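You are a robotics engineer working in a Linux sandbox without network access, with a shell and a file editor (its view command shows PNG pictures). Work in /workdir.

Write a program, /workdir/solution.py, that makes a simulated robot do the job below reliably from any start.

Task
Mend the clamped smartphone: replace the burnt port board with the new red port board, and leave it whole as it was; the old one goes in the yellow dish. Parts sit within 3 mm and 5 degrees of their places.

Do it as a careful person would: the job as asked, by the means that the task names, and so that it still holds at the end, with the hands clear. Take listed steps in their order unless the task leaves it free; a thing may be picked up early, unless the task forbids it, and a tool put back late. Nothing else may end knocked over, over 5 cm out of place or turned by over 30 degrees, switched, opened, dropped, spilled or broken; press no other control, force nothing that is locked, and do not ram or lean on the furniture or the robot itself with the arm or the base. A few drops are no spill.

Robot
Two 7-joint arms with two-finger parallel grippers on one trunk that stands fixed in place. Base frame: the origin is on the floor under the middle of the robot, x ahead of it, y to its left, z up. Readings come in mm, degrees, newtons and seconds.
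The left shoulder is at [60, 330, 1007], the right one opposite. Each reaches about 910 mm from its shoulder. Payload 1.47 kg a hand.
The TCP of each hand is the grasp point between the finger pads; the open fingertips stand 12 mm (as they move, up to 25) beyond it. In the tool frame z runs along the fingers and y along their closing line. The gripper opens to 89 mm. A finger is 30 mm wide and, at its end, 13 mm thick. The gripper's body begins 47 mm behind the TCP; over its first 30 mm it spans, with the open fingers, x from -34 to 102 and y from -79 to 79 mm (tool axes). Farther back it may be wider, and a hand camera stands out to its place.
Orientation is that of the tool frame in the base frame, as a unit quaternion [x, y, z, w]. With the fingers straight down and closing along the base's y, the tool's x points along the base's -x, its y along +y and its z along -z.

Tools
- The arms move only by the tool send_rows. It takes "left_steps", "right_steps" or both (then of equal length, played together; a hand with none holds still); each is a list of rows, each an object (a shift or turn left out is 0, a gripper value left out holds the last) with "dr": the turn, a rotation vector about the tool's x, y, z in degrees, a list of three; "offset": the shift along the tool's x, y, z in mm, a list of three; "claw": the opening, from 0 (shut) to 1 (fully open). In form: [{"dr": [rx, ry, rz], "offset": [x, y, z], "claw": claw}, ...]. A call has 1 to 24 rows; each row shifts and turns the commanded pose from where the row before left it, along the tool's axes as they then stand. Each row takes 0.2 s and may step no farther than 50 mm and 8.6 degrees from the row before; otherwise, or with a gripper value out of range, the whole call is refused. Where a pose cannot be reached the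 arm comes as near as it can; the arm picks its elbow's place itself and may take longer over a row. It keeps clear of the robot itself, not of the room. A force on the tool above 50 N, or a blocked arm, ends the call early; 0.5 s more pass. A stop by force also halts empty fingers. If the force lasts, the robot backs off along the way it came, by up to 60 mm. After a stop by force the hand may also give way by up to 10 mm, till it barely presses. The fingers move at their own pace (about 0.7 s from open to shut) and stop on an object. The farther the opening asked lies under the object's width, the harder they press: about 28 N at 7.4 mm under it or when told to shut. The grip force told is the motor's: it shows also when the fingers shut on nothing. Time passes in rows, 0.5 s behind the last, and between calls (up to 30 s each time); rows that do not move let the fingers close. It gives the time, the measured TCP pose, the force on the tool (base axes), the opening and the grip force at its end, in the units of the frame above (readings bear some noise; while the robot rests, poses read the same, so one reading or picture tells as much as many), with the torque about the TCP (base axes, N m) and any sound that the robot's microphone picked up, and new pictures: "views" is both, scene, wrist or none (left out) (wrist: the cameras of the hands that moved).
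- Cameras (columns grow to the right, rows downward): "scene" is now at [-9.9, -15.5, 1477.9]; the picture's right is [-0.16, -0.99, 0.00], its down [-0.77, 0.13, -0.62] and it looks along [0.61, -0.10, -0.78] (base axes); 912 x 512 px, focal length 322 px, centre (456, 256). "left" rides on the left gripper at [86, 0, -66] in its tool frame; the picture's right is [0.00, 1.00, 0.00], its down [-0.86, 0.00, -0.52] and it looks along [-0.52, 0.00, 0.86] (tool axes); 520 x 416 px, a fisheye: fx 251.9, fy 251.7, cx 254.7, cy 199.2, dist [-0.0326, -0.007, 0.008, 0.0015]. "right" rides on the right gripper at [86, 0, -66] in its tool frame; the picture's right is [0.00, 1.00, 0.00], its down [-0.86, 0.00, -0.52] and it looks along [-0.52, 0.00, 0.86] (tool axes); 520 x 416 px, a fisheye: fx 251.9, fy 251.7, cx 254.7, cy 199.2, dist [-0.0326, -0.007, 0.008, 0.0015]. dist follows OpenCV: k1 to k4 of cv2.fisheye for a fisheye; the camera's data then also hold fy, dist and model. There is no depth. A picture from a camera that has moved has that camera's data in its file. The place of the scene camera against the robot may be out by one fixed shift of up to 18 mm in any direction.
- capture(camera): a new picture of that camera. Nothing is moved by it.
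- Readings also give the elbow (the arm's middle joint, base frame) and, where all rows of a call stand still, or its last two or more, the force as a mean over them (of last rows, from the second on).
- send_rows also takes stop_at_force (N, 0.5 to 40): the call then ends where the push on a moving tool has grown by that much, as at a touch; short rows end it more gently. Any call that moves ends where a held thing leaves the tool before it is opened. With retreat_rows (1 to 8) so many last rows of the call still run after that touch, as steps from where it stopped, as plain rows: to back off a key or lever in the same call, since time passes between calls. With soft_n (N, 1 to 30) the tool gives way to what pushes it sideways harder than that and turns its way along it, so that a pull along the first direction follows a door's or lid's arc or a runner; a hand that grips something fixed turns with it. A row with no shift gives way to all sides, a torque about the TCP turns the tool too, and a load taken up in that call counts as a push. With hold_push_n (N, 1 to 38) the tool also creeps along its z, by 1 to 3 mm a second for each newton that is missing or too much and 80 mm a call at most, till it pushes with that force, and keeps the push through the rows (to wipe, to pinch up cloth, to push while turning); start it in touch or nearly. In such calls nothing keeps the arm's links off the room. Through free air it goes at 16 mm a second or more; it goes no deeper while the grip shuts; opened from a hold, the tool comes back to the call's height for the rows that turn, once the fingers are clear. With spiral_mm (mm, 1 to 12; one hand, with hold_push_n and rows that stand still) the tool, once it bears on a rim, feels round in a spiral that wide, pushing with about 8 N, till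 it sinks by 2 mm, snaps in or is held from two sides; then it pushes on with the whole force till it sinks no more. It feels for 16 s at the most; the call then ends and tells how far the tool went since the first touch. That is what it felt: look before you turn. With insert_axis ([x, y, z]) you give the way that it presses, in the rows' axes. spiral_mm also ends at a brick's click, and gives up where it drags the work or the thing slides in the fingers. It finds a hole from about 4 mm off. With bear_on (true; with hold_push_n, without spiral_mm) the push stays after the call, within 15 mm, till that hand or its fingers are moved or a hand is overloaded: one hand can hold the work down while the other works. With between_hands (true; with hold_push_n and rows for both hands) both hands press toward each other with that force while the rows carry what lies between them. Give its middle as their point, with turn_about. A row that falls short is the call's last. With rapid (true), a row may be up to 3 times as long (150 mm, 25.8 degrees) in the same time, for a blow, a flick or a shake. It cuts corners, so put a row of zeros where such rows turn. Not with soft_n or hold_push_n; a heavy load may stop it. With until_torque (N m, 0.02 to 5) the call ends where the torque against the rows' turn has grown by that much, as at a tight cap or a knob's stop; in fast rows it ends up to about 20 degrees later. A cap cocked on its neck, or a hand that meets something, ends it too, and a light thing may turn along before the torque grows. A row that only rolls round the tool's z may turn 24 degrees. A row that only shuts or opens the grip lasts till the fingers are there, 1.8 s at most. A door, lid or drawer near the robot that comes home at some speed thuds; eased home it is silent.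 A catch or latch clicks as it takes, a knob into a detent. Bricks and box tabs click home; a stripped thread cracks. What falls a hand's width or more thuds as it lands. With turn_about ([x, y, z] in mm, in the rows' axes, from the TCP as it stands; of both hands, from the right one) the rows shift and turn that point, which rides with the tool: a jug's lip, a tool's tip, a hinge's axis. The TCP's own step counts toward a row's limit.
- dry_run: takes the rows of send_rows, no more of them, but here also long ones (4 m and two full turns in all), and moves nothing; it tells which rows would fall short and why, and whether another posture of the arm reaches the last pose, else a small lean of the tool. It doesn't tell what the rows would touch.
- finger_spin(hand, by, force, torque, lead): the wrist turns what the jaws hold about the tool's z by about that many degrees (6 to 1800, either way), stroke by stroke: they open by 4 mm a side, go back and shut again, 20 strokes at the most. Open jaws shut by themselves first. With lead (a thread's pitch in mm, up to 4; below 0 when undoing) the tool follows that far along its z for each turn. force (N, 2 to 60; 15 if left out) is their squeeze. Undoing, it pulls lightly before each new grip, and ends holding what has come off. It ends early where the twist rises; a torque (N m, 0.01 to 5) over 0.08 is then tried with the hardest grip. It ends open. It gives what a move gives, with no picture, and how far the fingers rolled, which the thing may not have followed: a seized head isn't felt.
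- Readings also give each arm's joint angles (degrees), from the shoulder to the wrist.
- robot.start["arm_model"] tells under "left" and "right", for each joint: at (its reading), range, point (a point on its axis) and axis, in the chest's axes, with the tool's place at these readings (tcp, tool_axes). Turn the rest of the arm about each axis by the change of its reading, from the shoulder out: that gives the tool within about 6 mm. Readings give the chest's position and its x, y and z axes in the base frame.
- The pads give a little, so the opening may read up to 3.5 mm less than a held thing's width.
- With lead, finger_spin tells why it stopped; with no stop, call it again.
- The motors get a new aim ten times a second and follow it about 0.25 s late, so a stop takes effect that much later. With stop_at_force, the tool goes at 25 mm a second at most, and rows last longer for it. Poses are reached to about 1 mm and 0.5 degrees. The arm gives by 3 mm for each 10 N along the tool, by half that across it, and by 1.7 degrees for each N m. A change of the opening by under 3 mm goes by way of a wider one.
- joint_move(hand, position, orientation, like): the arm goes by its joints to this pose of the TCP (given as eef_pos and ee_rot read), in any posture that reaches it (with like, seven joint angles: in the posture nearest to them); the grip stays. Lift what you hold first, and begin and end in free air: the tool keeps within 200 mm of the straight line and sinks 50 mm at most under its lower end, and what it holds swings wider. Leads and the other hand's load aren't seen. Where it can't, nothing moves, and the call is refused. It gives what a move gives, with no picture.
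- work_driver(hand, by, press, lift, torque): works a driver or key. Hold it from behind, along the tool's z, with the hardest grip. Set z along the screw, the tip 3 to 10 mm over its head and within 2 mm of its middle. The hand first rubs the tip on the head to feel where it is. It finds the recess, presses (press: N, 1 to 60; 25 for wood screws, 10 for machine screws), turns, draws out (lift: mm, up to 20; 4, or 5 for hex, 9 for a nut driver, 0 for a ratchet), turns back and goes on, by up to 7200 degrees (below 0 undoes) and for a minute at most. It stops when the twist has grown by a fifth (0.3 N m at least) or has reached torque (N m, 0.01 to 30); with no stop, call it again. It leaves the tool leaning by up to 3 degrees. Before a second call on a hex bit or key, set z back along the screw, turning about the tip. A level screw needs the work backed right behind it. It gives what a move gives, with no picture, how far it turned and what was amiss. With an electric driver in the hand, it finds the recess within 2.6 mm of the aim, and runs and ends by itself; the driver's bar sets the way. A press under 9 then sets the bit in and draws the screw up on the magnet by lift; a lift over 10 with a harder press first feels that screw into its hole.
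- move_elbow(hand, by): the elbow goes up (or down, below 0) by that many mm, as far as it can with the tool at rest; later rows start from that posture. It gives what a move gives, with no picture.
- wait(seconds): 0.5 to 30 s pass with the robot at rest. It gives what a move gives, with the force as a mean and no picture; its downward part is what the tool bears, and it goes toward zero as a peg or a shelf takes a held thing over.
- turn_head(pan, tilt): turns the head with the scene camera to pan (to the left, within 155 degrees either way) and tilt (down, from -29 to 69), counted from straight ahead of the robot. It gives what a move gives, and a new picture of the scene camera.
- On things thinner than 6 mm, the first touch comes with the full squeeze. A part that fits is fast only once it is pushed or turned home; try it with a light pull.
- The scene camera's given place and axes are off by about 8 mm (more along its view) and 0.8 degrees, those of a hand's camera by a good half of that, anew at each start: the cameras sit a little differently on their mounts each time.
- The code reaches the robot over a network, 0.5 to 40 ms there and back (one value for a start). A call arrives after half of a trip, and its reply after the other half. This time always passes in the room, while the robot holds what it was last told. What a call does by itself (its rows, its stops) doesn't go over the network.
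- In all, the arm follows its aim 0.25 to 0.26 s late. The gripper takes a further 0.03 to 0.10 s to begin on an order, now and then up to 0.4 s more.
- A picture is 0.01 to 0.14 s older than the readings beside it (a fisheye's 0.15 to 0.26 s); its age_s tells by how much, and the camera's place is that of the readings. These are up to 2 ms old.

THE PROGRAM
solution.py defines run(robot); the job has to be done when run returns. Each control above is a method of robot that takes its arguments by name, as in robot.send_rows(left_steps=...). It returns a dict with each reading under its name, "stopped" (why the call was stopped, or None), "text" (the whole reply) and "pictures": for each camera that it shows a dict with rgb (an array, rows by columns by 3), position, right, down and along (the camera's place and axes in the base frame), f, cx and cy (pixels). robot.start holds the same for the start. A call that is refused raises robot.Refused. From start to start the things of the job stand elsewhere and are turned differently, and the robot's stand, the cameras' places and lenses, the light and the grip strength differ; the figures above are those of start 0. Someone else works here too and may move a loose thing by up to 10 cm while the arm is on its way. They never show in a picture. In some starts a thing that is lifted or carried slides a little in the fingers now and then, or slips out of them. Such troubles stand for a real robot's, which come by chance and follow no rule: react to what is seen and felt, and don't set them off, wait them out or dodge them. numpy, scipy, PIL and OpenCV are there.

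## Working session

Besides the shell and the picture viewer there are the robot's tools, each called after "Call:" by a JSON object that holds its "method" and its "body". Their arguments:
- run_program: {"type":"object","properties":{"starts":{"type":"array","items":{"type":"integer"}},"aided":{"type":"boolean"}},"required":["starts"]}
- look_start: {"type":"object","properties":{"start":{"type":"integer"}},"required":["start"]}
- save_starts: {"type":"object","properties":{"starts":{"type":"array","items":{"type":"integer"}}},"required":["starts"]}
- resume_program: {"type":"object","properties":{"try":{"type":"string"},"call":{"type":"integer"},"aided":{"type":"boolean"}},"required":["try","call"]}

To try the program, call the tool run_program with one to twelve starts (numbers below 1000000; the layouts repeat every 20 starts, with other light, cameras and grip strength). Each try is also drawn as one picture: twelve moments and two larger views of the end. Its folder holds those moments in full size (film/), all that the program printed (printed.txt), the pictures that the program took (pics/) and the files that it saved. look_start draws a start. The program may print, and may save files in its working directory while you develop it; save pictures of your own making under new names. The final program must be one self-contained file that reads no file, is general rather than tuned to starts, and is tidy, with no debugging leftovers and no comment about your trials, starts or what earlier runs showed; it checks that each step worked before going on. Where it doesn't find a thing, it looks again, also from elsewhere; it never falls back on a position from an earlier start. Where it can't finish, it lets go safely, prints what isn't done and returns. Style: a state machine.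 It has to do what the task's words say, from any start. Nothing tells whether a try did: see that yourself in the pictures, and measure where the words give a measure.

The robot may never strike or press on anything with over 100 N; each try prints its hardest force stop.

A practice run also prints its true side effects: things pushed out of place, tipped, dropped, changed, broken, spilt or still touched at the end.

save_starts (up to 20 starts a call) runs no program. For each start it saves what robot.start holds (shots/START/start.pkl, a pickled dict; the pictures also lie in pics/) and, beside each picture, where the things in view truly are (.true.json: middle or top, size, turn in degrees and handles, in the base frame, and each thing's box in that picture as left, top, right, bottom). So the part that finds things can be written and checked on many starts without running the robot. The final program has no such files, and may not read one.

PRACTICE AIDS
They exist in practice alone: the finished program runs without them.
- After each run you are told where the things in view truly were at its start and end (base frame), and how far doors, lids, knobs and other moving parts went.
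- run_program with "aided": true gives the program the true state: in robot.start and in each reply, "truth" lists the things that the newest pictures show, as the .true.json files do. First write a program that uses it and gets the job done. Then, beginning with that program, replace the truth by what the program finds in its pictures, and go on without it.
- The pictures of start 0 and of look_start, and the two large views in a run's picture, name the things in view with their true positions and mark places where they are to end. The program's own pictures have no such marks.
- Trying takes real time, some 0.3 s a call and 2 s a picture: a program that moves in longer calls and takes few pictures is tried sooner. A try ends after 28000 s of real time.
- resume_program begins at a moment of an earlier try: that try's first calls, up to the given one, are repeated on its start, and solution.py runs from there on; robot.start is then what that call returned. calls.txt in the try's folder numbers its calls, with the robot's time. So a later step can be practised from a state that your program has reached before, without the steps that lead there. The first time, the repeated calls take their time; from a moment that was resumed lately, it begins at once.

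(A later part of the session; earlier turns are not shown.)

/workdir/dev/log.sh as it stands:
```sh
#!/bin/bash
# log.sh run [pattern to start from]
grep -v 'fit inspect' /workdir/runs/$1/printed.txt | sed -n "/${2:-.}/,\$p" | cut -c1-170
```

Call:
{"method": "run_program", "body": {"starts": [1,4,17,19,5,6], "aided": true}}

```text
start 1: the program ran to its end; ended at 368 s after 281 calls; force stops 0; side effects: none; picture: runs/027_start1/film.png
truly, at the start (base frame, mm): red port board middle [711.0, 97.0, 794.0], turned -64.0 degrees; back shell middle [601.0, 149.0, 807.0], turned -45.0 degrees; yellow dish top [757.0, -28.0, 784.0], turned -45.0 degrees
truly, at the end (base frame, mm): back shell middle [601.0, 149.0, 807.0], turned -45.0 degrees; burnt port board middle [759.0, -27.0, 786.0], turned -25.0 degrees; yellow dish top [756.0, -28.0, 784.0], turned -45.0 degrees; board rest middle [711.0, 97.0, 786.0], turned -64.0 degrees; felt cleaning pad middle [693.0, 326.0, 788.0]; white parts tray middle [799.0, 234.0, 790.0], turned -45.0 degrees; yellow dish middle [756.0, -28.0, 791.0], turned -45.0 degrees; steel tweezers middle [874.0, 187.0, 784.0], turned 50.0 degrees; tweezer leg middle [862.0, 177.0, 784.0], turned to -0.0 degrees (shut 0.0, open 4.0); precision screwdriver middle [937.0, 153.0, 788.0], turned 39.0 degrees; charging board middle [951.0, 48.0, 788.0], turned -37.0 degrees; red scrap tray middle [905.0, 368.0, 800.0], turned -45.0 degrees; fitted battery middle [983.0, 90.0, 788.0], turned -37.0 degrees; open phone middle [990.0, 99.0, 787.0], turned -37.0 degrees
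truly, parts that move: tweezer leg turns from 0 (shut) to 4 (open) degrees: -0 at the start, -0 to -0 on the way, -0 at the end; left brown drawer slides from 0 (shut) to 340 (open) mm: 0 at the start, 0 to 0 on the way, 0 at the end
 insert 2.0 True tips [ 0.38 41.03 24.94] part (-0.0,41.4,23.4;-0.3) w 53.2 ['snap']
[318]     heard: pop
[319] INSERT aerial frame -> FIND (-0.0,41.4,23.4;-0.3) ['snap', 'pop'] 
[322]    camoff [0.61 1.   0.38 0.02 0.18 0.05]
[322]    fit inspect AERIAL 1 4 (-0.2,41.1,23.2;-0.6) s0.96 v1.00 pic 61
[324]    fit inspect AERIAL 2 4 (-0.2,41.1,23.0;-0.6) s0.97 v1.00 pic 62
[324]    fit inspect AERIAL 2 6 (-0.2,41.1,23.0;-0.6 t0.6) s0.98 v1.00 pic 62
[324]    fit inspect AERIAL 2 3 (-0.2,41.0,23.4;-0.5) s0.97 v1.00 pic 62
[324] FIND aerial frame -> PRESS (-0.2,41.0,23.4;-0.5) ['snap', 'pop'] q [50. 39.]
[328]     heard: snap
[328]    feel press 3.0 True tips [-0.37 40.38 28.9 ] part  w 0.0 ['snap', 'pop', 'snap']
[329] PRESS aerial frame -> NEXT (-0.2,41.0,23.4;-0.5) ['snap', 'pop', 'snap'] 
[333]    fit inspect SHELL 1 4 (-183.7,81.5,-0.7;0.1) s0.97 v0.90 pic 63
[335]    fit inspect SHELL 2 4 (-183.5,81.3,-0.4;0.1) s0.93 v0.95 pic 64
[335]    fit inspect SHELL 2 6 (-183.6,81.2,-0.5;0.1 t0.3) s0.90 v0.95 pic 64
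[335]    fit inspect SHELL 2 3 (-183.5,81.0,0.0;0.1) s0.90 v0.95 pic 64
[335] FIND back shell -> GRIP (-183.5,81.0,0.0;0.1)  q [53. 16.]
[338]    fit grip SHELL 1 3 (-183.8,80.7,0.0;0.1) s0.88 v1.00 pic 65
[342]    feel lower_beside 2.5 False tips [-183.98   81.18    4.4 ] part  w 67.1 
[343]    close 50.0 w 59.8 gf 25.8 tip 1.47 fz 0.1 
[345]       TRUE back shell [-184.   81.   15.] 0 0
[345] GRIP back shell -> INSERT (-183.8,80.7,0.0;0.1)  
[348]       TRUE back shell [-1. -0. 46.] 0 0
[349]    fit measure_hold SHELL 1 3 (-0.4,-0.4,40.9;-0.1) s0.83 v0.95 pic 66
[349]    hold change [ 0.09  0.25  0.    0.    0.   -0.14]
[350]       TRUE back shell [ 0.  0. 39.] 0 0
[353]     heard: snap
[353]       TRUE back shell [ 0.  0. 27.] 0 0
[353]    feel insert 2.0 True tips [ 0.23 -0.66 24.17] part (0.1,-0.3,22.7;-0.1 t0.1) w 59.8 ['snap']
[355] INSERT back shell -> FIND (0.1,-0.3,22.7;-0.1 t0.1) ['snap'] 
[358]    fit inspect SHELL 1 4 (-0.1,-0.1,22.9;-0.2) s0.98 v0.87 pic 67
[360]    fit inspect SHELL 2 4 (-0.1,-0.2,22.8;-0.1) s0.94 v0.94 pic 68
[360]    fit inspect SHELL 2 6 (-0.1,-0.2,22.8;-0.1 t0.2) s0.94 v0.94 pic 68
[360]    fit inspect SHELL 2 3 (-0.1,-0.1,22.6;-0.1) s0.94 v0.94 pic 68
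[360] FIND back shell -> PRESS (-0.1,-0.1,22.6;-0.1) ['snap'] q [54. 34.]
[364]    feel press 3.0 True tips [-0.64 -0.29 30.8 ] part  w 0.0 ['snap']
[365] PRESS back shell -> NEXT (-0.1,-0.1,22.6;-0.1) ['snap'] 
The phone is mended and the burnt board lies in the dish.

start 4: the program ran to its end; ended at 257 s after 194 calls; force stops 0; side effects: none; picture: runs/027_start4/film.png
truly, at the start (base frame, mm): red port board middle [648.0, 29.0, 794.0], turned -36.0 degrees; back shell middle [601.0, 149.0, 807.0], turned -45.0 degrees; yellow dish top [757.0, -28.0, 784.0], turned -45.0 degrees; board rest middle [648.0, 29.0, 786.0], turned -36.0 degrees
truly, at the end (base frame, mm): red port board middle [648.0, 29.0, 794.0], turned -36.0 degrees; speaker module middle [567.0, 114.0, 806.0], turned -45.0 degrees; pouch battery middle [532.0, 194.0, 788.0], turned -45.0 degrees; aerial frame middle [512.0, 221.0, 783.0], turned -45.0 degrees; back shell middle [525.0, 336.0, 784.0], turned -45.0 degrees; burnt port board middle [566.0, 114.0, 805.0], turned -45.0 degrees; yellow dish top [757.0, -28.0, 784.0], turned -45.0 degrees; board rest middle [648.0, 29.0, 786.0], turned -36.0 degrees; felt cleaning pad middle [693.0, 326.0, 788.0]; white parts tray middle [799.0, 234.0, 790.0], turned -45.0 degrees; yellow dish middle [757.0, -28.0, 791.0], turned -45.0 degrees; steel tweezers middle [874.0, 187.0, 784.0], turned 50.0 degrees; tweezer leg middle [862.0, 177.0, 784.0], turned to -0.0 degrees (shut 0.0, open 4.0); precision screwdriver middle [937.0, 153.0, 788.0], turned 39.0 degrees; charging board middle [951.0, 48.0, 788.0], turned -37.0 degrees; red scrap tray middle [905.0, 368.0, 800.0], turned -45.0 degrees
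truly, parts that move: tweezer leg turns from 0 (shut) to 4 (open) degrees: -0 at the start, -0 to -0 on the way, -0 at the end
4.0;1.5) s0.50 v1.00 pic 51
[220] FIND battery -> GRIP (-80.8,-17.3,4.0;1.5) ['pop'] q [59. 18.]
[223]    fit grip BATTERY 1 3 (-81.0,-16.5,4.0;1.5) s0.45 v1.00 pic 52
[223] GRIP battery -> FIND (-80.8,-17.3,4.0;1.5) ['pop'] 
[226]    fit inspect BATTERY 1 4 (-80.6,-17.7,1.7;1.5) s0.69 v1.00 pic 53
[226]    candidates ['(-80.6,-17.7,1.7;1.5)', '(-76.8,-53.1,-13.9;91.9)']
[226]    fit inspect BATTERY 1 4 (-80.6,-17.7,1.7;1.5) s0.69 v1.00 pic 53
[230]    fit inspect BATTERY 2 4 (-80.7,-17.4,3.4;1.6) s0.52 v1.00 pic 54
[230]    fit inspect BATTERY 2 6 (-81.0,-17.2,4.7;0.3 t11.8) s0.98 v1.00 pic 54
[230]    fit inspect BATTERY 2 3 (-80.8,-17.3,4.0;1.6) s0.52 v1.00 pic 54
[230] FIND battery -> GRIP (-80.8,-17.3,4.0;1.6) ['pop'] q [58. 18.]
[233]    fit grip BATTERY 1 3 (-80.9,-16.7,4.0;1.4) s0.52 v1.00 pic 55
[233] GRIP battery -> FIND (-80.8,-17.3,4.0;1.6) ['pop'] 
[236]    fit inspect BATTERY 1 4 (-80.6,-17.3,1.6;1.5) s0.65 v1.00 pic 56
[236]    candidates ['(-80.6,-17.4,1.6;1.5)']
[236]    fit inspect BATTERY 1 4 (-80.6,-17.3,1.6;1.5) s0.64 v1.00 pic 56
[240]    fit inspect BATTERY 2 4 (-80.6,-17.1,3.0;1.4) s0.52 v1.00 pic 57
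[240]    fit inspect BATTERY 2 6 (-80.9,-16.9,4.4;0.4 t11.5) s0.97 v1.00 pic 57
[240]    fit inspect BATTERY 2 3 (-80.8,-16.9,4.0;1.5) s0.48 v1.00 pic 57
[240] FIND battery -> GRIP (-80.8,-16.9,4.0;1.5) ['pop'] q [59. 19.]
[244]    fit grip BATTERY 1 3 (-80.7,-16.6,4.0;1.3) s0.47 v1.00 pic 58
[244] GRIP battery -> FIND (-80.8,-16.9,4.0;1.5) ['pop'] 
[246]    fit inspect BATTERY 1 4 (-80.8,-17.6,1.8;1.6) s0.69 v1.00 pic 59
[246]    candidates ['(-80.8,-17.6,1.7;1.6)', '(-76.9,-52.9,-13.5;91.2)']
[246]    fit inspect BATTERY 1 4 (-80.8,-17.6,1.7;1.6) s0.70 v1.00 pic 59
[250]    fit inspect BATTERY 2 4 (-80.8,-17.3,3.5;1.6) s0.51 v1.00 pic 60
[250]    fit inspect BATTERY 2 6 (-81.1,-17.1,4.8;0.3 t12.0) s0.99 v1.00 pic 60
[250]    fit inspect BATTERY 2 3 (-80.8,-17.1,4.0;1.5) s0.52 v1.00 pic 60
[250] FIND battery -> GRIP (-80.8,-17.1,4.0;1.5) ['pop'] q [60. 19.]
[254]    camoff [ 0.76  0.48  0.24  0.04  0.16 -0.08]
[254]    fit grip BATTERY 1 3 (-80.9,-16.5,4.0;1.4) s0.42 v1.00 pic 61
[254] GRIP battery -> FIND (-80.8,-17.1,4.0;1.5) ['pop'] 
Giving up: too many tries with the battery
Not done: park the battery.
Not done: park the speaker.
Not done: discard the burnt port board.
Not done: insert the red port board.
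Not done: insert the speaker.
Not done: insert the battery.
Not done: insert the aerial frame.
Not done: insert the back shell.

start 17: the program ran to its end; ended at 704 s after 413 calls; force stops 0; side effects: none; picture: runs/027_start17/film.png
truly, at the start (base frame, mm): red port board middle [511.0, -30.0, 794.0], turned -40.0 degrees; back shell middle [460.0, 78.0, 807.0], turned -45.0 degrees; yellow dish top [615.0, -99.0, 784.0], turned -45.0 degrees; felt cleaning pad middle [552.0, 255.0, 788.0]; board rest middle [511.0, -30.0, 786.0], turned -40.0 degrees; white parts tray middle [658.0, 163.0, 790.0], turned -45.0 degrees; yellow dish middle [615.0, -99.0, 791.0], turned -45.0 degrees; steel tweezers middle [733.0, 116.0, 784.0], turned 50.0 degrees; tweezer leg middle [720.0, 106.0, 784.0], turned to -0.0 degrees (shut 0.0, open 4.0)
truly, at the end (base frame, mm): red port board middle [511.0, -30.0, 794.0], turned -40.0 degrees; speaker module middle [325.0, 65.0, 782.0], turned -46.0 degrees; pouch battery middle [422.0, 191.0, 783.0], turned -45.0 degrees; aerial frame middle [374.0, 146.0, 783.0], turned -45.0 degrees; back shell middle [380.0, 270.0, 784.0], turned -45.0 degrees; burnt port board middle [286.0, 147.0, 782.0], turned -44.0 degrees; yellow dish top [615.0, -99.0, 784.0], turned -45.0 degrees; board rest middle [511.0, -30.0, 786.0], turned -40.0 degrees; felt cleaning pad middle [552.0, 255.0, 788.0]; white parts tray middle [658.0, 163.0, 790.0], turned -45.0 degrees; yellow dish middle [615.0, -99.0, 791.0], turned -45.0 degrees; steel tweezers middle [733.0, 116.0, 784.0], turned 50.0 degrees; tweezer leg middle [720.0, 106.0, 784.0], turned to -0.0 degrees (shut 0.0, open 4.0); precision screwdriver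 middle [796.0, 82.0, 788.0], turned 39.0 degrees; tiny screw middle [784.0, -5.0, 786.0], turned -37.0 degrees; charging board middle [810.0, -23.0, 788.0], turned -37.0 degrees
truly, parts that move: tweezer leg turns from 0 (shut) to 4 (open) degrees: -0 at the start, -0 to -0 on the way, -0 at the end
-172.  -74.    7.] 2 0
[642] GRIP burnt port board -> DISCARD (-171.7,-74.1,0.0;1.5) ['pop'] 
[647]       TRUE burnt port board [236. -14.  41.] 8 0
[648]    fit sight_dish DISH 1 3 (272.8,-7.0,0.0;90.2) s0.15 v0.89 pic 98
[648]    fit sight_dish DISH 1 3 (215.4,-174.0,0.0;134.9) s0.00 v0.00 pic 98
[648]    fit sight_dish DISH 1 3 (154.0,-61.5,0.0;-165.1) s0.00 v0.00 pic 98
[648] DISCARD burnt port board -> PARK (-171.7,-74.1,0.0;1.5) ['pop'] 
[653]       TRUE burnt port board [-172.  -74.   16.] 1 1
[656]       TRUE burnt port board [-172.  -73.    2.] 1 1
[656]    feel park 2.0 True tips [-176.64  -73.75   -0.25] part (-172.0,-74.3,0.2;0.1 t0.2) w 16.5 ['pop']
[658] PARK burnt port board -> FIND (-172.0,-74.3,0.2;0.1 t0.2) ['pop'] 
[664]    fit sight_dish DISH 1 3 (234.6,-14.9,0.0;-179.7) s0.77 v1.00 pic 99
[669]    fit inspect OLD_BOARD 1 4 (-171.8,-74.0,-0.0;0.5) s1.00 v1.00 pic 100
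[672]    fit inspect OLD_BOARD 2 4 (-171.8,-73.9,0.3;0.5) s0.87 v1.00 pic 101
[672]    fit inspect OLD_BOARD 2 6 (-171.8,-74.0,0.2;0.4 t2.5) s0.81 v1.00 pic 101
[672]    fit inspect OLD_BOARD 2 3 (-171.9,-73.9,0.0;0.5) s0.84 v1.00 pic 101
[672] FIND burnt port board -> GRIP (-171.9,-73.9,0.0;0.5) ['pop'] q [ 15. -26.]
[676]    fit grip OLD_BOARD 1 3 (-171.6,-73.8,0.0;0.4) s0.97 v1.00 pic 102
[679]    feel lower_to_board 1.5 True tips [-177.22  -74.45   -0.51] part  w 23.6 ['pop']
[681]    close 13.436443448122759 w 16.6 gf 7.9 tip -0.25 fz 1.9 ['pop']
[682]       TRUE burnt port board [-173.  -75.    7.] 2 1
[682] GRIP burnt port board -> DISCARD (-171.6,-73.8,0.0;0.4) ['pop'] 
[687]       TRUE burnt port board [234. -16.  43.] 9 1
[688]    fit sight_dish DISH 1 3 (267.4,-6.7,0.0;106.9) s0.00 v0.00 pic 103
[688]    fit sight_dish DISH 1 3 (213.2,-176.1,0.0;134.9) s0.00 v0.00 pic 103
[688]    fit sight_dish DISH 1 3 (154.0,-61.5,0.0;-165.1) s0.00 v0.00 pic 103
[688] DISCARD burnt port board -> PARK (-171.6,-73.8,0.0;0.4) ['pop'] 
[694]       TRUE burnt port board [-172.  -73.   17.] 1 2
[697]       TRUE burnt port board [-172.  -73.    2.] 1 1
[697]    feel park 2.0 True tips [-176.38  -73.37   -0.05] part (-171.0,-72.8,0.2;-0.0 t0.3) w 16.6 ['pop']
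[699] PARK burnt port board -> FIND (-171.0,-72.8,0.2;-0.0 t0.3) ['pop'] 
Giving up: too many tries with the burnt port board
Not done: discard the burnt port board.
Not done: insert the red port board.
Not done: insert the speaker.
Not done: insert the battery.
Not done: insert the aerial frame.
Not done: insert the back shell.

start 19: the program ran to its end; ended at 667 s after 409 calls; force stops 0; side effects: none; picture: runs/027_start19/film.png
truly, at the start (base frame, mm): red port board middle [508.0, -2.0, 794.0], turned -63.0 degrees; back shell middle [460.0, 78.0, 807.0], turned -45.0 degrees; yellow dish top [615.0, -99.0, 784.0], turned -45.0 degrees; felt cleaning pad middle [551.0, 255.0, 788.0]; board rest middle [508.0, -2.0, 786.0], turned -63.0 degrees; yellow dish middle [615.0, -99.0, 791.0], turned -45.0 degrees; white parts tray middle [658.0, 163.0, 790.0], turned -45.0 degrees; steel tweezers middle [733.0, 116.0, 784.0], turned 50.0 degrees; tweezer leg middle [720.0, 106.0, 784.0], turned to -0.0 degrees (shut 0.0, open 4.0)
truly, at the end (base frame, mm): red port board middle [426.0, 180.0, 782.0], turned -90.0 degrees; speaker module middle [273.0, 162.0, 782.0], turned -45.0 degrees; pouch battery middle [328.0, 101.0, 783.0], turned -45.0 degrees; aerial frame middle [374.0, 148.0, 783.0], turned -44.0 degrees; back shell middle [383.0, 267.0, 784.0], turned -45.0 degrees; burnt port board middle [230.0, 202.0, 782.0], turned -44.0 degrees; yellow dish top [615.0, -99.0, 784.0], turned -45.0 degrees; board rest middle [508.0, -2.0, 786.0], turned -63.0 degrees; felt cleaning pad middle [551.0, 255.0, 788.0]; white parts tray middle [658.0, 163.0, 790.0], turned -45.0 degrees; yellow dish middle [615.0, -99.0,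 791.0], turned -45.0 degrees; steel tweezers middle [733.0, 116.0, 784.0], turned 50.0 degrees; tweezer leg middle [720.0, 106.0, 784.0], turned to -0.0 degrees (shut 0.0, open 4.0); precision screwdriver middle [796.0, 82.0, 788.0], turned 39.0 degrees; charging board middle [810.0, -23.0, 788.0], turned -37.0 degrees; red scrap tray middle [764.0, 297.0, 800.0], turned -45.0 degrees
truly, parts that move: tweezer leg turns from 0 (shut) to 4 (open) degrees: -0 at the start, -0 to -0 on the way, -0 at the end
oard -> PARK (-252.5,-73.0,0.0;1.7) ['pop'] 
[574]       TRUE burnt port board [-209.  -71.   39.] -29 1
[577]       TRUE burnt port board [-252.  -72.   14.] 1 1
[579]       TRUE burnt port board [-252.  -73.    2.] 1 1
[579]    feel park 2.0 True tips [-256.67  -73.61   -0.06] part (-252.5,-73.7,0.5;-0.5 t0.2) w 16.1 ['pop']
[581] PARK burnt port board -> FIND (-252.5,-73.7,0.5;-0.5 t0.2) ['pop'] 
[598]    unfold [33.4, -0.2, -1.1, 113.3, -0.1, 67.1, -102.4]
[601]    fit sight_dish DISH 1 3 (234.6,-15.1,0.0;-180.0) s0.94 v1.00 pic 93
[612]    unfold [21.1, -0.4, 11.0, 113.4, 0.5, 67.0, -103.0]
[616]    fit inspect OLD_BOARD 1 4 (-251.5,-72.9,0.5;1.1) s0.92 v1.00 pic 94
[630]    unfold [64.3, -0.5, -31.9, 113.5, -0.3, 66.7, -102.3]
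[634]    fit inspect OLD_BOARD 2 4 (-251.4,-73.0,0.6;1.1) s0.87 v1.00 pic 95
[634]    fit inspect OLD_BOARD 2 6 (-251.5,-72.9,0.4;1.1 t0.8) s0.86 v1.00 pic 95
[634]    fit inspect OLD_BOARD 2 3 (-251.6,-73.0,0.0;1.1) s0.86 v1.00 pic 95
[634] FIND burnt port board -> GRIP (-251.6,-73.0,0.0;1.1) ['pop'] q [ 44. -48.]
[638]    fit grip OLD_BOARD 1 3 (-251.9,-72.7,0.0;1.0) s0.97 v1.00 pic 96
[641]    feel lower_to_board 1.5 False tips [-257.74  -71.89   -0.32] part  w 23.5 ['pop']
[643]    close 13.60577873757008 w 16.1 gf 6.8 tip -0.36 fz 3.9 ['pop']
[644]       TRUE burnt port board [-252.  -72.    6.] 2 0
[644] GRIP burnt port board -> DISCARD (-251.9,-72.7,0.0;1.0) ['pop'] 
[649]       TRUE burnt port board [178. -21.  44.] 7 0
[650]       TRUE burnt port board [236. -15.  44.] 7 0
[651]    camoff [ 0.12 -0.25  0.12 -0.14 -0.1  -0.08]
[651]    fit sight_dish DISH 1 3 (263.3,-8.6,0.0;107.3) s0.00 v0.00 pic 97
[651]    fit sight_dish DISH 1 3 (210.9,-178.4,0.0;134.9) s0.00 v0.00 pic 97
[651]    fit sight_dish DISH 1 3 (223.6,-170.0,0.0;84.9) s0.00 v0.00 pic 97
[651] DISCARD burnt port board -> PARK (-251.9,-72.7,0.0;1.0) ['pop'] 
[657]       TRUE burnt port board [-231.  -71.   38.] 1 0
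[658]       TRUE burnt port board [-249.  -73.   16.] 1 0
[660]       TRUE burnt port board [-250.  -74.    2.] 1 0
[660]    feel park 2.0 True tips [-255.93  -74.49   -0.26] part (-251.2,-74.1,0.1;0.3 t0.3) w 16.1 ['pop']
[662] PARK burnt port board -> FIND (-251.2,-74.1,0.1;0.3 t0.3) ['pop'] 
Giving up: too many tries with the burnt port board
Not done: discard the burnt port board.
Not done: insert the red port board.
Not done: insert the speaker.
Not done: insert the battery.
Not done: insert the aerial frame.
Not done: insert the back shell.

start 5: the program ran to its end; ended at 611 s after 463 calls; force stops 0; side effects: none; picture: runs/027_start5/film.png
truly, at the start (base frame, mm): red port board middle [580.0, -6.0, 794.0], turned -27.0 degrees; back shell middle [495.0, 43.0, 807.0], turned -45.0 degrees; yellow dish top [651.0, -134.0, 784.0], turned -45.0 degrees; felt cleaning pad middle [587.0, 220.0, 788.0]; board rest middle [580.0, -6.0, 786.0], turned -27.0 degrees; yellow dish middle [651.0, -134.0, 791.0], turned -45.0 degrees; white parts tray middle [693.0, 128.0, 790.0], turned -45.0 degrees
truly, at the end (base frame, mm): red port board middle [651.0, -133.0, 786.0], turned -36.0 degrees; speaker module middle [309.0, 126.0, 782.0], turned -45.0 degrees; pouch battery middle [365.0, 68.0, 783.0], turned -45.0 degrees; aerial frame middle [409.0, 115.0, 783.0], turned -45.0 degrees; back shell middle [420.0, 231.0, 784.0], turned -45.0 degrees; burnt port board middle [593.0, -87.0, 782.0], turned -44.0 degrees; yellow dish top [650.0, -133.0, 784.0], turned -44.0 degrees; board rest middle [580.0, -6.0, 786.0], turned -27.0 degrees; felt cleaning pad middle [587.0, 220.0, 788.0]; white parts tray middle [693.0, 128.0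, 790.0], turned -45.0 degrees; yellow dish middle [650.0, -133.0, 791.0], turned -44.0 degrees; steel tweezers middle [768.0, 81.0, 784.0], turned 50.0 degrees; tweezer leg middle [756.0, 71.0, 784.0], turned to -0.0 degrees (shut 0.0, open 4.0); precision screwdriver middle [831.0, 47.0, 788.0], turned 39.0 degrees; tiny screw middle [820.0, -40.0, 786.0], turned -37.0 degrees; charging board middle [845.0, -59.0, 788.0], turned -37.0 degrees
truly, parts that move: tweezer leg turns from 0 (shut) to 4 (open) degrees: -0 at the start, -0 to -0 on the way, -0 at the end
[537]    feel lower_to_board 1.5 True tips [230.19 -16.62   6.53] part  w 23.7 
[540]    feel lower_to_board 1.5 True tips [229.13 -15.84   6.53] part  w 23.7 
[542]    feel lower_to_board 1.5 True tips [228.92 -16.9    6.53] part  w 23.7 
[542] GRIP red port board -> FIND (234.4,-15.6,4.0;8.2)  
[545]    fit inspect NEW_BOARD 1 4 (234.3,-15.8,4.9;8.1) s0.98 v1.00 pic 83
[548]    fit inspect NEW_BOARD 2 4 (234.3,-15.9,4.7;8.3) s0.96 v1.00 pic 84
[548]    fit inspect NEW_BOARD 2 6 (234.3,-15.9,4.6;8.3 t0.8) s0.95 v1.00 pic 84
[548]    fit inspect NEW_BOARD 2 3 (234.2,-15.9,4.0;8.4) s0.96 v1.00 pic 84
[548] FIND red port board -> GRIP (234.2,-15.9,4.0;8.4)  q [42. 56.]
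[552]    camoff [ 0.26 -0.07  0.12  0.05  0.16 -0.09]
[552]    fit grip NEW_BOARD 1 3 (234.1,-16.0,4.0;8.2) s1.00 v1.00 pic 85
[555]    feel lower_to_board 1.5 True tips [228.95 -16.59   6.51] part  w 23.3 
[558]    feel lower_to_board 1.5 True tips [229.39 -17.34   6.42] part  w 23.3 
[560]    feel lower_to_board 1.5 True tips [228.88 -17.08   6.67] part  w 23.3 
[562]    feel lower_to_board 1.5 True tips [229.65 -16.73   6.31] part  w 23.3 
[565]    feel lower_to_board 1.5 True tips [229.58 -17.09   6.31] part  w 23.3 
[565] GRIP red port board -> FIND (234.1,-16.0,4.0;8.2)  
[568]    fit inspect NEW_BOARD 1 4 (234.1,-15.5,4.6;8.3) s1.00 v1.00 pic 86
[571]    fit inspect NEW_BOARD 2 4 (234.1,-15.4,4.5;8.3) s0.98 v1.00 pic 87
[571]    fit inspect NEW_BOARD 2 6 (234.1,-15.4,4.5;8.2 t1.0) s0.96 v1.00 pic 87
[571]    fit inspect NEW_BOARD 2 3 (234.1,-15.5,4.0;8.2) s0.99 v1.00 pic 87
[571] FIND red port board -> GRIP (234.1,-15.5,4.0;8.2)  q [41. 55.]
[575]    fit grip NEW_BOARD 1 3 (233.9,-15.5,4.0;8.6) s0.98 v1.00 pic 88
[577]       TRUE red port board [234. -16.   6.] 9 0
[577]    feel lower_to_board 1.5 True tips [228.64 -16.35   6.51] part  w 23.6 
[580]    feel lower_to_board 1.5 True tips [229.91 -17.2    6.51] part  w 23.6 
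[583]    feel lower_to_board 1.5 True tips [228.86 -16.57   6.45] part  w 23.6 
[586]    feel lower_to_board 1.5 True tips [229.15 -16.01   6.45] part  w 23.6 
[589]    feel lower_to_board 1.5 True tips [229.25 -17.08   6.61] part  w 23.6 
[589] GRIP red port board -> FIND (233.9,-15.5,4.0;8.6)  
Giving up: too many tries with the red port board
[610]    unfold [67.2, 11.0, -36.7, 101.9, 6.9, 69.4, -106.5]
Not done: insert the red port board.
Not done: insert the speaker.
Not done: insert the battery.
Not done: insert the aerial frame.
Not done: insert the back shell.

start 6: the program ran to its end; ended at 435 s after 353 calls; force stops 0; side effects: none; picture: runs/027_start6/film.png
truly, at the start (base frame, mm): red port board middle [533.0, -53.0, 794.0], turned -23.0 degrees; back shell middle [495.0, 42.0, 807.0], turned -45.0 degrees; yellow dish top [651.0, -134.0, 784.0], turned -45.0 degrees; felt cleaning pad middle [587.0, 219.0, 788.0]; board rest middle [533.0, -53.0, 786.0], turned -23.0 degrees; white parts tray middle [693.0, 127.0, 790.0], turned -45.0 degrees; yellow dish middle [651.0, -134.0, 791.0], turned -45.0 degrees
truly, at the end (base frame, mm): back shell middle [495.0, 42.0, 807.0], turned -45.0 degrees; burnt port board middle [651.0, -135.0, 786.0], turned -36.0 degrees; yellow dish top [650.0, -134.0, 784.0], turned -45.0 degrees; board rest middle [533.0, -52.0, 786.0], turned -23.0 degrees; felt cleaning pad middle [587.0, 219.0, 788.0]; white parts tray middle [693.0, 127.0, 790.0], turned -45.0 degrees; yellow dish middle [650.0, -134.0, 791.0], turned -45.0 degrees; precision screwdriver middle [831.0, 46.0, 788.0], turned 39.0 degrees; charging board middle [845.0, -59.0, 788.0], turned -37.0 degrees;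 red scrap tray middle [799.0, 262.0, 800.0], turned -45.0 degrees; fitted battery middle [877.0, -16.0, 788.0], turned -37.0 degrees; open phone middle [884.0, -7.0, 787.0], turned -37.0 degrees
truly, parts that move: tweezer leg turns from 0 (shut) to 4 (open) degrees: -0 at the start, -0 to -0 on the way, -0 at the end
SHELL 2 4 (-195.2,80.7,-0.2;0.1) s0.94 v0.93 pic 64
[364]    fit inspect SHELL 2 6 (-195.2,80.6,-0.5;0.1 t0.8) s0.92 v0.94 pic 64
[364]    fit inspect SHELL 2 3 (-195.2,80.5,0.0;0.1) s0.98 v0.93 pic 64
[364] FIND back shell -> GRIP (-195.2,80.5,0.0;0.1)  q [ 62. -12.]
[368]    fit grip SHELL 1 3 (-195.3,80.5,0.0;-0.1) s0.92 v1.00 pic 65
[371]    feel lower_beside 2.5 False tips [-195.53   80.78    3.6 ] part  w 67.1 
[381]    close 50.0 w 60.1 gf 26.1 tip 1.12 fz 1.6 
[382]       TRUE back shell [-195.   80.   15.] 0 0
[382] GRIP back shell -> PARK (-195.3,80.5,0.0;-0.1)  
[386]       TRUE back shell [-195.   81.    5.] 0 0
[386]    feel park 2.0 True tips [-195.2    80.4     1.12] part (-195.8,80.6,0.0;-0.1 t0.3) w 60.1 
[388] PARK back shell -> FIND (-195.8,80.6,0.0;-0.1 t0.3)  
[391]    fit inspect SHELL 1 4 (-195.3,81.8,-2.2;0.2) s0.87 v0.87 pic 66
[394]    fit inspect SHELL 2 4 (-194.8,80.9,-0.2;0.4) s0.95 v0.94 pic 67
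[394]    fit inspect SHELL 2 6 (-194.9,80.9,-0.4;0.4 t0.7) s0.96 v0.94 pic 67
[394]    fit inspect SHELL 2 3 (-194.8,80.8,0.0;0.4) s0.96 v0.94 pic 67
[394] FIND back shell -> GRIP (-194.8,80.8,0.0;0.4)  q [ 63. -12.]
[398]    fit grip SHELL 1 3 (-195.3,80.8,0.0;0.2) s0.90 v1.00 pic 68
[401]    feel lower_beside 2.5 False tips [-195.65   80.95    3.63] part  w 67.2 
[410]    close 50.0 w 60.0 gf 25.8 tip 1.9 fz -0.2 
[412]       TRUE back shell [-196.   80.   15.] 0 0
[412] GRIP back shell -> INSERT (-195.3,80.8,0.0;0.2)  
[415]       TRUE back shell [ 0. -1. 44.] 0 0
[416]    fit measure_hold SHELL 1 3 (0.4,-0.6,39.1;-0.2 t0.2) s0.83 v0.95 pic 69
[416]    hold change [-0.51 -0.16  0.   -0.    0.   -0.11]
[417]       TRUE back shell [-1. -2. 37.] 0 0
[420]     heard: snap
[420]       TRUE back shell [ 0. -1. 27.] 0 0
[420]    feel insert 2.0 True tips [-0.26  0.24 24.7 ] part (-0.4,-0.2,22.8;-0.2 t0.2) w 60.0 ['snap']
[422] INSERT back shell -> FIND (-0.4,-0.2,22.8;-0.2 t0.2) ['snap'] 
[425]    fit inspect SHELL 1 4 (-0.5,0.4,21.7;-0.2) s0.88 v0.85 pic 70
[427]    fit inspect SHELL 2 4 (-0.2,-0.3,22.7;-0.1) s0.89 v0.92 pic 71
[427]    fit inspect SHELL 2 6 (-0.4,-0.1,22.0;-0.3 t0.6) s0.86 v0.92 pic 71
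[427]    fit inspect SHELL 2 3 (-0.2,-0.2,22.6;-0.1) s0.88 v0.92 pic 71
[427] FIND back shell -> PRESS (-0.2,-0.2,22.6;-0.1) ['snap'] q [69. 23.]
[431]    feel press 3.0 True tips [ 0.04 -1.13 30.49] part  w 0.1 ['snap']
[432] PRESS back shell -> NEXT (-0.2,-0.2,22.6;-0.1) ['snap'] 
The phone is mended and the burnt board lies in the dish.
```

```bash
cd /workdir; for d in runs/027_*; do echo "## $d"; grep 'STOP\|left the fingers\|Giving\|mended\|Error\|camoff\|hold change' $d/printed.txt | cut -c1-150; done
```

```text
## runs/027_start1
[64]    camoff [ 0.87  0.33  0.64 -0.08  0.14  0.02]
[119]    camoff [ 0.75  0.59  0.48 -0.05  0.09  0.05]
[182]    camoff [-0.05  0.13  0.21  0.02  0.07 -0.02]
[207]    hold change [-0.19  0.4  -0.   -0.    0.    0.05]
[242]    hold change [0.02 0.02 0.   0.   0.   0.32]
[249]    camoff [ 0.75  0.59  0.76 -0.1   0.15 -0.04]
[281]    hold change [-0.84 -0.17 -0.    0.   -0.   -0.08]
[314]    hold change [-0.98  0.88  0.   -0.    0.   -0.17]
[322]    camoff [0.61 1.   0.38 0.02 0.18 0.05]
[349]    hold change [ 0.09  0.25  0.    0.    0.   -0.14]
The phone is mended and the burnt board lies in the dish.
## runs/027_start17
[64]    camoff [ 0.81  0.36  0.25 -0.04  0.06  0.  ]
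[108]    STOP stopped in row 5 (left hand): the held thing left the tool; the commanded pose is now the measured one f [ 0.9  2.2 -0.8] w 35.6
The battery left the fingers.
[121]    camoff [ 0.34  0.39  0.44 -0.02  0.1  -0.08]
[194]    camoff [ 0.09  0.13 -0.06 -0.03  0.01 -0.02]
[243]    STOP stopped in row 11 (left hand): the held thing left the tool; the commanded pose is now the measured one f [ 0.2  0.4 -0.2] w 13.0
The burnt port board left the fingers.
[271]    camoff [ 0.12  0.04  0.39  0.01  0.07 -0.03]
[366]    camoff [ 0.02  0.61  0.64 -0.06  0.14 -0.04]
The burnt port board left the fingers.
[448]    camoff [-0.08  0.29  0.29 -0.1   0.02 -0.04]
[570]    camoff [ 0.33  0.51  0.25 -0.   -0.01 -0.12]
[636]    camoff [ 0.07  0.61  0.6  -0.04  0.07  0.  ]
Giving up: too many tries with the burnt port board
## runs/027_start19
[70]    camoff [ 0.3   0.65  0.62 -0.11  0.26 -0.11]
[131]    camoff [ 0.51  0.5   0.63 -0.07  0.21 -0.14]
[175]    STOP stopped in row 7 (left hand): the held thing left the tool; the commanded pose is now the measured one f [ 0.1 -1.  -0.1] w 14.6
The burnt port board left the fingers.
[191]    camoff [-0.36  0.43  0.15 -0.09  0.01 -0.02]
[288]    camoff [ 0.05  0.44 -0.26 -0.01  0.08 -0.25]
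[365]    camoff [ 0.04 -0.09  0.07 -0.15 -0.11 -0.13]
[413]    STOP stopped in row 8 (left hand): the held thing left the tool; the commanded pose is now the measured one f [-2.   0.6 -0.6] w 13.7
The burnt port board left the fingers.
[438]    camoff [ 0.05  0.18  0.22 -0.23 -0.03 -0.13]
[498]    camoff [ 0.18 -0.01  0.17 -0.05 -0.15 -0.12]
[651]    camoff [ 0.12 -0.25  0.12 -0.14 -0.1  -0.08]
Giving up: too many tries with the burnt port board
## runs/027_start4
[71]    camoff [ 0.68  0.48  0.46 -0.01  0.19 -0.03]
[117]    STOP stopped in row 7 (left hand): the held thing left the tool; the commanded pose is now the measured one f [ 0.2  1.7 -0.4] w 35.5
The battery left the fingers.
[128]    camoff [ 0.74  0.49  0.43  0.04  0.08 -0.02]
[171]    camoff [ 0.93  0.47  0.39 -0.03  0.21 -0.08]
[213]    camoff [ 0.76  0.22  0.66 -0.03  0.06  0.05]
[254]    camoff [ 0.76  0.48  0.24  0.04  0.16 -0.08]
Giving up: too many tries with the battery
## runs/027_start5
[68]    camoff [ 0.35  0.66  0.4   0.03  0.11 -0.1 ]
[138]    camoff [ 0.22  0.28  0.12 -0.05  0.16 -0.  ]
[212]    camoff [-0.13 -0.48  0.11 -0.03 -0.01 -0.01]
[270]    camoff [-0.01 -0.38  0.18  0.06  0.02 -0.05]
[366]    camoff [ 0.3  -0.26  0.35 -0.02  0.11 -0.03]
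[457]    camoff [-0.03 -0.59 -0.09 -0.05  0.1  -0.07]
[552]    camoff [ 0.26 -0.07  0.12  0.05  0.16 -0.09]
Giving up: too many tries with the red port board
## runs/027_start6
[66]    camoff [-0.   -0.19  0.31 -0.03  0.03 -0.02]
[122]    camoff [-0.18  0.11  0.44 -0.05  0.12  0.01]
[183]    camoff [ 0.6  -0.87  0.27  0.01 -0.04  0.01]
[211]    hold change [-0.05  1.06 -0.   -0.   -0.    0.33]
[262]    hold change [-0.14  0.04  0.   -0.   -0.   -0.51]
[274]    camoff [ 0.01  0.13  0.53 -0.06  0.09 -0.04]
[301]    hold change [-0.43 -0.55 -0.   -0.   -0.    0.14]
[342]    hold change [ 0.17  0.29  0.    0.    0.   -0.27]
[351]    camoff [-0.18  0.1   0.46 -0.11  0.15 -0.13]
[416]    hold change [-0.51 -0.16  0.   -0.    0.   -0.11]
The phone is mended and the burnt board lies in the dish.
```

```bash
cd /workdir; for d in runs/02[2-7]_*; do awk -v d=$(basename $d) '/close /{c=$0} /GRIP .* -> (PARK|DISCARD|INSERT)/{g=$0; pend=1} /left the fingers/{ if(pend) print d,"LOST",substr(g,1,40),c; else print d,"FAIL",c; pend=0} /(PARK|DISCARD|INSERT) .* -> /&&!/GRIP/{ if(pend) print d,"ok  ",substr(g,1,40),c; pend=0}' $d/printed.txt; done | sed 's/close \([0-9]*\.[0-9]\)[0-9]*/close \1/; s/\[.pop.*//' > /tmp/grips.txt; grep battery /tmp/grips.txt | cut -c1-130; grep 'burnt\|FAIL' /tmp/grips.txt | grep -v 022_ | awk '{print}' | cut -c1-130 | grep -v 'ok .*close 13' ; grep -c 'ok .*close 13' /tmp/grips.txt
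```

```text
022_start0 ok   [105] GRIP battery -> PARK (0.1,-6.8,23. [104]    close 36.0 w 45.9 gf 26.7 tip 2.07 fz 1.1 
025_start0 ok   [105] GRIP battery -> PARK (-0.3,-7.0,23 [104]    close 36.0 w 46.1 gf 26.0 tip 2.29 fz 0.4 
025_start2 ok   [111] GRIP battery -> PARK (0.1,-7.0,23. [110]    close 36.0 w 46.1 gf 26.1 tip 1.89 fz -0.2 
026_start2 ok   [112] GRIP battery -> PARK (-0.1,-7.2,23 [111]    close 36.0 w 45.9 gf 24.8 tip 2.67 fz 1.6 
026_start2 ok   [312] GRIP battery -> INSERT (-104.3,53. [311]    close 36.0 w 46.0 gf 24.9 tip 2.18 fz 0.7 
027_start1 ok   [104] GRIP battery -> PARK (-0.3,-7.0,23 [103]    close 36.0 w 45.9 gf 27.0 tip 2.27 fz 0.4 
027_start1 ok   [277] GRIP battery -> INSERT (-111.2,-73 [276]    close 36.0 w 46.1 gf 26.0 tip 2.29 fz 0.5 
027_start17 LOST [106] GRIP battery -> PARK (-0.3,-7.1,23 [105]    close 36.0 w 45.9 gf 24.6 tip 2.48 fz 0.0 
027_start17 ok   [151] GRIP battery -> PARK (-14.9,3.5,24 [150]    close 36.0 w 46.2 gf 25.0 tip 2.04 fz 0.4 
027_start19 ok   [116] GRIP battery -> PARK (-0.3,-7.1,23 [115]    close 36.0 w 46.1 gf 27.1 tip 2.1 fz 0.5 
027_start4 LOST [115] GRIP battery -> PARK (-0.0,-7.4,23 [114]    close 36.0 w 46.0 gf 27.0 tip 2.38 fz 0.2 
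027_start5 ok   [123] GRIP battery -> PARK (0.1,-7.0,23. [122]    close 36.0 w 46.1 gf 21.9 tip 2.19 fz -0.3 
027_start6 ok   [108] GRIP battery -> PARK (-0.2,-6.9,23 [107]    close 36.0 w 46.0 gf 26.6 tip 2.08 fz -0.2 
027_start6 ok   [298] GRIP battery -> INSERT (-109.2,-16 [297]    close 36.0 w 46.2 gf 25.2 tip 2.11 fz -0.3 
025_start2 ok   [169] GRIP burnt port board -> DISCARD ( [168]    close 15.0 w 16.3 gf 4.7 tip 0.94 fz 2.7 
026_start2 ok   [177] GRIP burnt port board -> DISCARD ( [176]    close 15.0 w 16.4 gf 4.4 tip 0.94 fz 2.0 
027_start1 ok   [159] GRIP burnt port board -> DISCARD ( [158]    close 15.0 w 16.5 gf 4.4 tip 0.93 fz 2.3 
027_start17 ok   [205] GRIP burnt port board -> DISCARD ( [204]    close 15.0 w 16.4 gf 3.8 tip 0.75 fz 2.7 
027_start17 LOST [241] GRIP burnt port board -> DISCARD ( [240]    close 13.6 w 16.5 gf 7.5 tip -0.35 fz 2.4 
027_start17 ok   [416] GRIP burnt port board -> DISCARD ( [415]    close 14.0 w 16.6 gf 6.1 tip -0.45 fz 3.3 
027_start17 FAIL [415]    close 14.0 w 16.6 gf 6.1 tip -0.45 fz 3.3 
027_start19 LOST [173] GRIP burnt port board -> DISCARD ( [172]    close 15.0 w 16.2 gf 4.7 tip 0.64 fz 2.4 
027_start19 ok   [197] GRIP burnt port board -> DISCARD ( [196]    close 12.5 w 16.7 gf 10.5 tip -0.66 fz 2.3 
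027_start19 LOST [411] GRIP burnt port board -> DISCARD ( [410]    close 13.6 w 16.5 gf 6.6 tip -0.26 fz 2.8 
027_start19 ok   [444] GRIP burnt port board -> DISCARD ( [443]    close 15.0 w 16.7 gf 2.8 tip 1.93 fz 2.2 
027_start19 ok   [508] GRIP burnt port board -> DISCARD ( [507]    close 12.5 w 16.8 gf 11.1 tip -0.96 fz 5.8 
027_start5 ok   [185] GRIP burnt port board -> DISCARD ( [184]    close 15.0 w 16.6 gf 2.7 tip 0.83 fz 2.7 
027_start5 ok   [234] GRIP burnt port board -> DISCARD ( [233]    close 12.5 w 17.2 gf 11.0 tip -1.47 fz -0.5 
027_start6 ok   [162] GRIP burnt port board -> DISCARD ( [161]    close 15.0 w 16.5 gf 4.6 tip 0.63 fz 2.1 
21
```

```bash
cd /workdir; dev/log.sh 027_start5 'FIND speaker -> NEXT' | head -40; echo; dev/log.sh 027_start17 'GRIP battery' | head -12;  grep -B6 -A6 'row 11' runs/027_start17/printed.txt | cut -c1-150; grep -B6 -A3 'STOP' runs/027_start19/printed.txt | cut -c1-150
```

```text
[166] FIND speaker -> NEXT (-191.3,-72.2,0.0;0.3) ['pop'] q [ 90. -27.]
[170]    fit sight_dish DISH 1 3 (234.5,-15.1,0.0;-179.8) s0.52 v1.00 pic 30
[176] FIND burnt port board -> GRIP (-0.4,-49.5,23.4;-0.1)  q [166. -31.]
[179]    fit grip OLD_BOARD 1 3 (-0.8,-49.5,23.4;-0.2) s0.87 v1.00 pic 33
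[182]    feel lower_to_board 1.5 True tips [ -5.73 -50.23  24.61] part  w 20.4 
[184]    close 15.0 w 16.6 gf 2.7 tip 0.83 fz 2.7 
[185]     heard: pop
[185]       TRUE burnt port board [  1. -49.  30.] 0 0
[185] GRIP burnt port board -> DISCARD (-0.8,-49.5,23.4;-0.2) ['pop'] 
[187]       TRUE burnt port board [170. -23.  43.] 6 8
[188]    fit sight_dish DISH 1 3 (235.2,-15.9,0.0;179.8) s0.47 v0.85 pic 34
[192]       TRUE burnt port board [171. -23.  14.] 3 33
[192]    feel discard 1.5 True tips [164.76 -25.28  18.73] part (169.8,-24.7,18.3;5.0 t8.1) w 6.2 ['pop']
[194] DISCARD burnt port board -> FIND (169.8,-24.7,4.0;5.0) ['pop'] 
[198]    fit sight_dish DISH 1 3 (235.8,-15.4,0.0;-179.8) s0.60 v1.00 pic 35
[201]    candidates ['(167.1,-23.2,22.5;2.5)']
[208]    unfold [64.7, 10.5, -34.1, 102.3, 6.4, 69.0, -106.2]
[212]    camoff [-0.13 -0.48  0.11 -0.03 -0.01 -0.01]
[216]    candidates ['(95.1,24.4,15.1;18.1)', '(171.6,-22.9,-12.6;0.9)', '(69.7,50.5,9.7;106.4)']
[225] FIND burnt port board -> GRIP (94.2,25.0,12.0;18.0) ['pop'] q [62. 43.]
[228]    fit grip OLD_BOARD 1 3 (94.0,24.7,12.0;17.7) s0.84 v1.00 pic 41
[232]    feel lower_to_board 1.5 False tips [89.79 22.4   9.67] part  w 23.6 ['pop']
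[233]       TRUE red port board [94. 26. 14.] 18 3
[233]    close 12.5 w 17.2 gf 11.0 tip -1.47 fz -0.5 ['pop']
[234]       TRUE red port board [96. 26. 20.] 18 3
[234] GRIP burnt port board -> DISCARD (94.0,24.7,12.0;17.7) ['pop'] 
[237]       TRUE red port board [235. -16.  44.] 7 11
[238]    fit sight_dish DISH 1 3 (269.6,-7.5,0.0;90.4) s0.19 v0.84 pic 42
[238]    fit sight_dish DISH 1 3 (235.6,-15.8,0.0;-179.7) s0.54 v0.61 pic 42
[242]       TRUE red port board [236. -16.  11.] 7 11
[242]    feel discard 1.5 True tips [230.63 -16.41   6.29] part (235.4,-16.2,8.7;7.1 t10.6) w 17.2 ['pop']
[244]       TRUE red port board [237. -16.   6.] 8 0
[245] DISCARD burnt port board -> FIND (235.4,-16.2,4.0;7.1) ['pop'] 
[248]    fit sight_dish DISH 1 3 (235.6,-15.8,0.0;-179.8) s0.61 v1.00 pic 43
[255] FIND burnt port board -> NEXT (235.9,-15.4,4.0;7.7) ['pop'] q [52. 59.]
[258]    candidates ['(234.7,-14.4,5.5;7.2)', '(191.9,-19.3,32.7;-161.0)', '(260.3,-11.9,-15.3;25.9)']
[266] FIND red port board -> GRIP (236.0,-15.3,4.0;7.6)  q [52. 59.]
[270]    camoff [-0.01 -0.38  0.18  0.06  0.02 -0.05]
[270]    fit grip NEW_BOARD 1 3 (235.9,-15.5,4.0;7.9) s1.00 v1.00 pic 49
[273]    feel lower_to_board 1.5 True tips [231.34 -16.48   6.55] part  w 23.1 

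[106] GRIP battery -> PARK (-0.3,-7.1,23.4;0.1) ['pop'] 
[108]    STOP stopped in row 5 (left hand): the held thing left the tool; the commanded pose is now the measured one f [ 0.9  2.2 -0.8] w 35.6
[108]       TRUE pouch battery [-15.   4.  28.] 0 0
The battery left the fingers.
[112]    candidates []
[116]    candidates []
[121]    camoff [ 0.34  0.39  0.44 -0.02  0.1  -0.08]
[121]    candidates ['(-7.2,-2.3,27.1;-90.2)']
[133]    candidates ['(-14.8,4.0,25.0;-0.1)', '(-9.5,11.2,22.0;89.8)']
[143] FIND battery -> GRIP (-14.9,3.9,24.8;-0.2) ['pop'] q [41.  8.]
[146]    fit grip BATTERY 1 3 (-14.9,3.5,24.8;-0.0) s0.79 v1.00 pic 28
[149]    feel lower_beside 2.5 False tips [-15.65   3.45  27.76] part  w 52.6 ['pop']
[231] FIND burnt port board -> GRIP (-172.3,-73.8,0.0;1.2) ['pop'] q [ 45. -24.]
[235]    fit grip OLD_BOARD 1 3 (-172.6,-73.8,0.0;1.2) s0.87 v1.00 pic 44
[238]    feel lower_to_board 1.5 True tips [-178.23  -74.22   -0.41] part  w 23.8 ['pop']
[240]    close 13.63644344812262 w 16.5 gf 7.5 tip -0.35 fz 2.4 ['pop']
[241]       TRUE burnt port board [-172.  -73.    6.] 2 1
[241] GRIP burnt port board -> DISCARD (-172.6,-73.8,0.0;1.2) ['pop'] 
[243]    STOP stopped in row 11 (left hand): the held thing left the tool; the commanded pose is now the measured one f [ 0.2  0.4 -0.2] w 13.0
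[243]       TRUE burnt port board [-100.  -60.    2.] 34 0
The burnt port board left the fingers.
[248]    fit sight_dish DISH 1 3 (234.5,-14.9,0.0;-179.8) s0.73 v1.00 pic 45
[253]    fit inspect OLD_BOARD 1 4 (-38.6,-52.6,23.3;-4.0) s0.29 v1.00 pic 46
[253]    candidates ['(-100.2,-60.3,0.9;33.9)']
[253]    fit inspect OLD_BOARD 1 4 (-100.2,-60.3,0.9;33.9) s0.79 v1.00 pic 46
[168]    fit grip OLD_BOARD 1 3 (-0.4,-49.1,23.4;-0.1) s0.97 v1.00 pic 33
[170]    feel lower_to_board 1.5 True tips [ -5.36 -48.61  24.31] part  w 19.6 
[172]     heard: pop
[172]    close 15.0 w 16.2 gf 4.7 tip 0.64 fz 2.4 ['pop']
[173]       TRUE burnt port board [  1. -49.  31.] 1 0
[173] GRIP burnt port board -> DISCARD (-0.4,-49.1,23.4;-0.1) ['pop'] 
[175]    STOP stopped in row 7 (left hand): the held thing left the tool; the commanded pose is now the measured one f [ 0.1 -1.  -0.1] w 14.6
[175]       TRUE burnt port board [ 59. -41.  10.] -11 8
The burnt port board left the fingers.
[180]    fit sight_dish DISH 1 3 (234.4,-15.3,0.0;179.9) s0.91 v1.00 pic 34
--
[401] FIND burnt port board -> GRIP (-116.0,48.9,0.0;0.7) ['pop'] q [ 6. -6.]
[405]    fit grip OLD_BOARD 1 3 (-116.1,48.8,0.0;0.7) s0.98 v1.00 pic 67
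[408]    feel lower_to_board 1.5 True tips [-121.8    47.84   -0.43] part  w 23.4 ['pop']
[410]    close 13.601544596179538 w 16.5 gf 6.6 tip -0.26 fz 2.8 ['pop']
[411]       TRUE red port board [-116.   49.    6.] 2 1
[411] GRIP burnt port board -> DISCARD (-116.1,48.8,0.0;0.7) ['pop'] 
[413]    STOP stopped in row 8 (left hand): the held thing left the tool; the commanded pose is now the measured one f [-2.   0.6 -0.6] w 13.7
[413]       TRUE red port board [-96.  49.   2.] -45 180
The burnt port board left the fingers.
[418]    fit sight_dish DISH 1 3 (234.4,-15.0,0.0;180.0) s0.97 v1.00 pic 68
```

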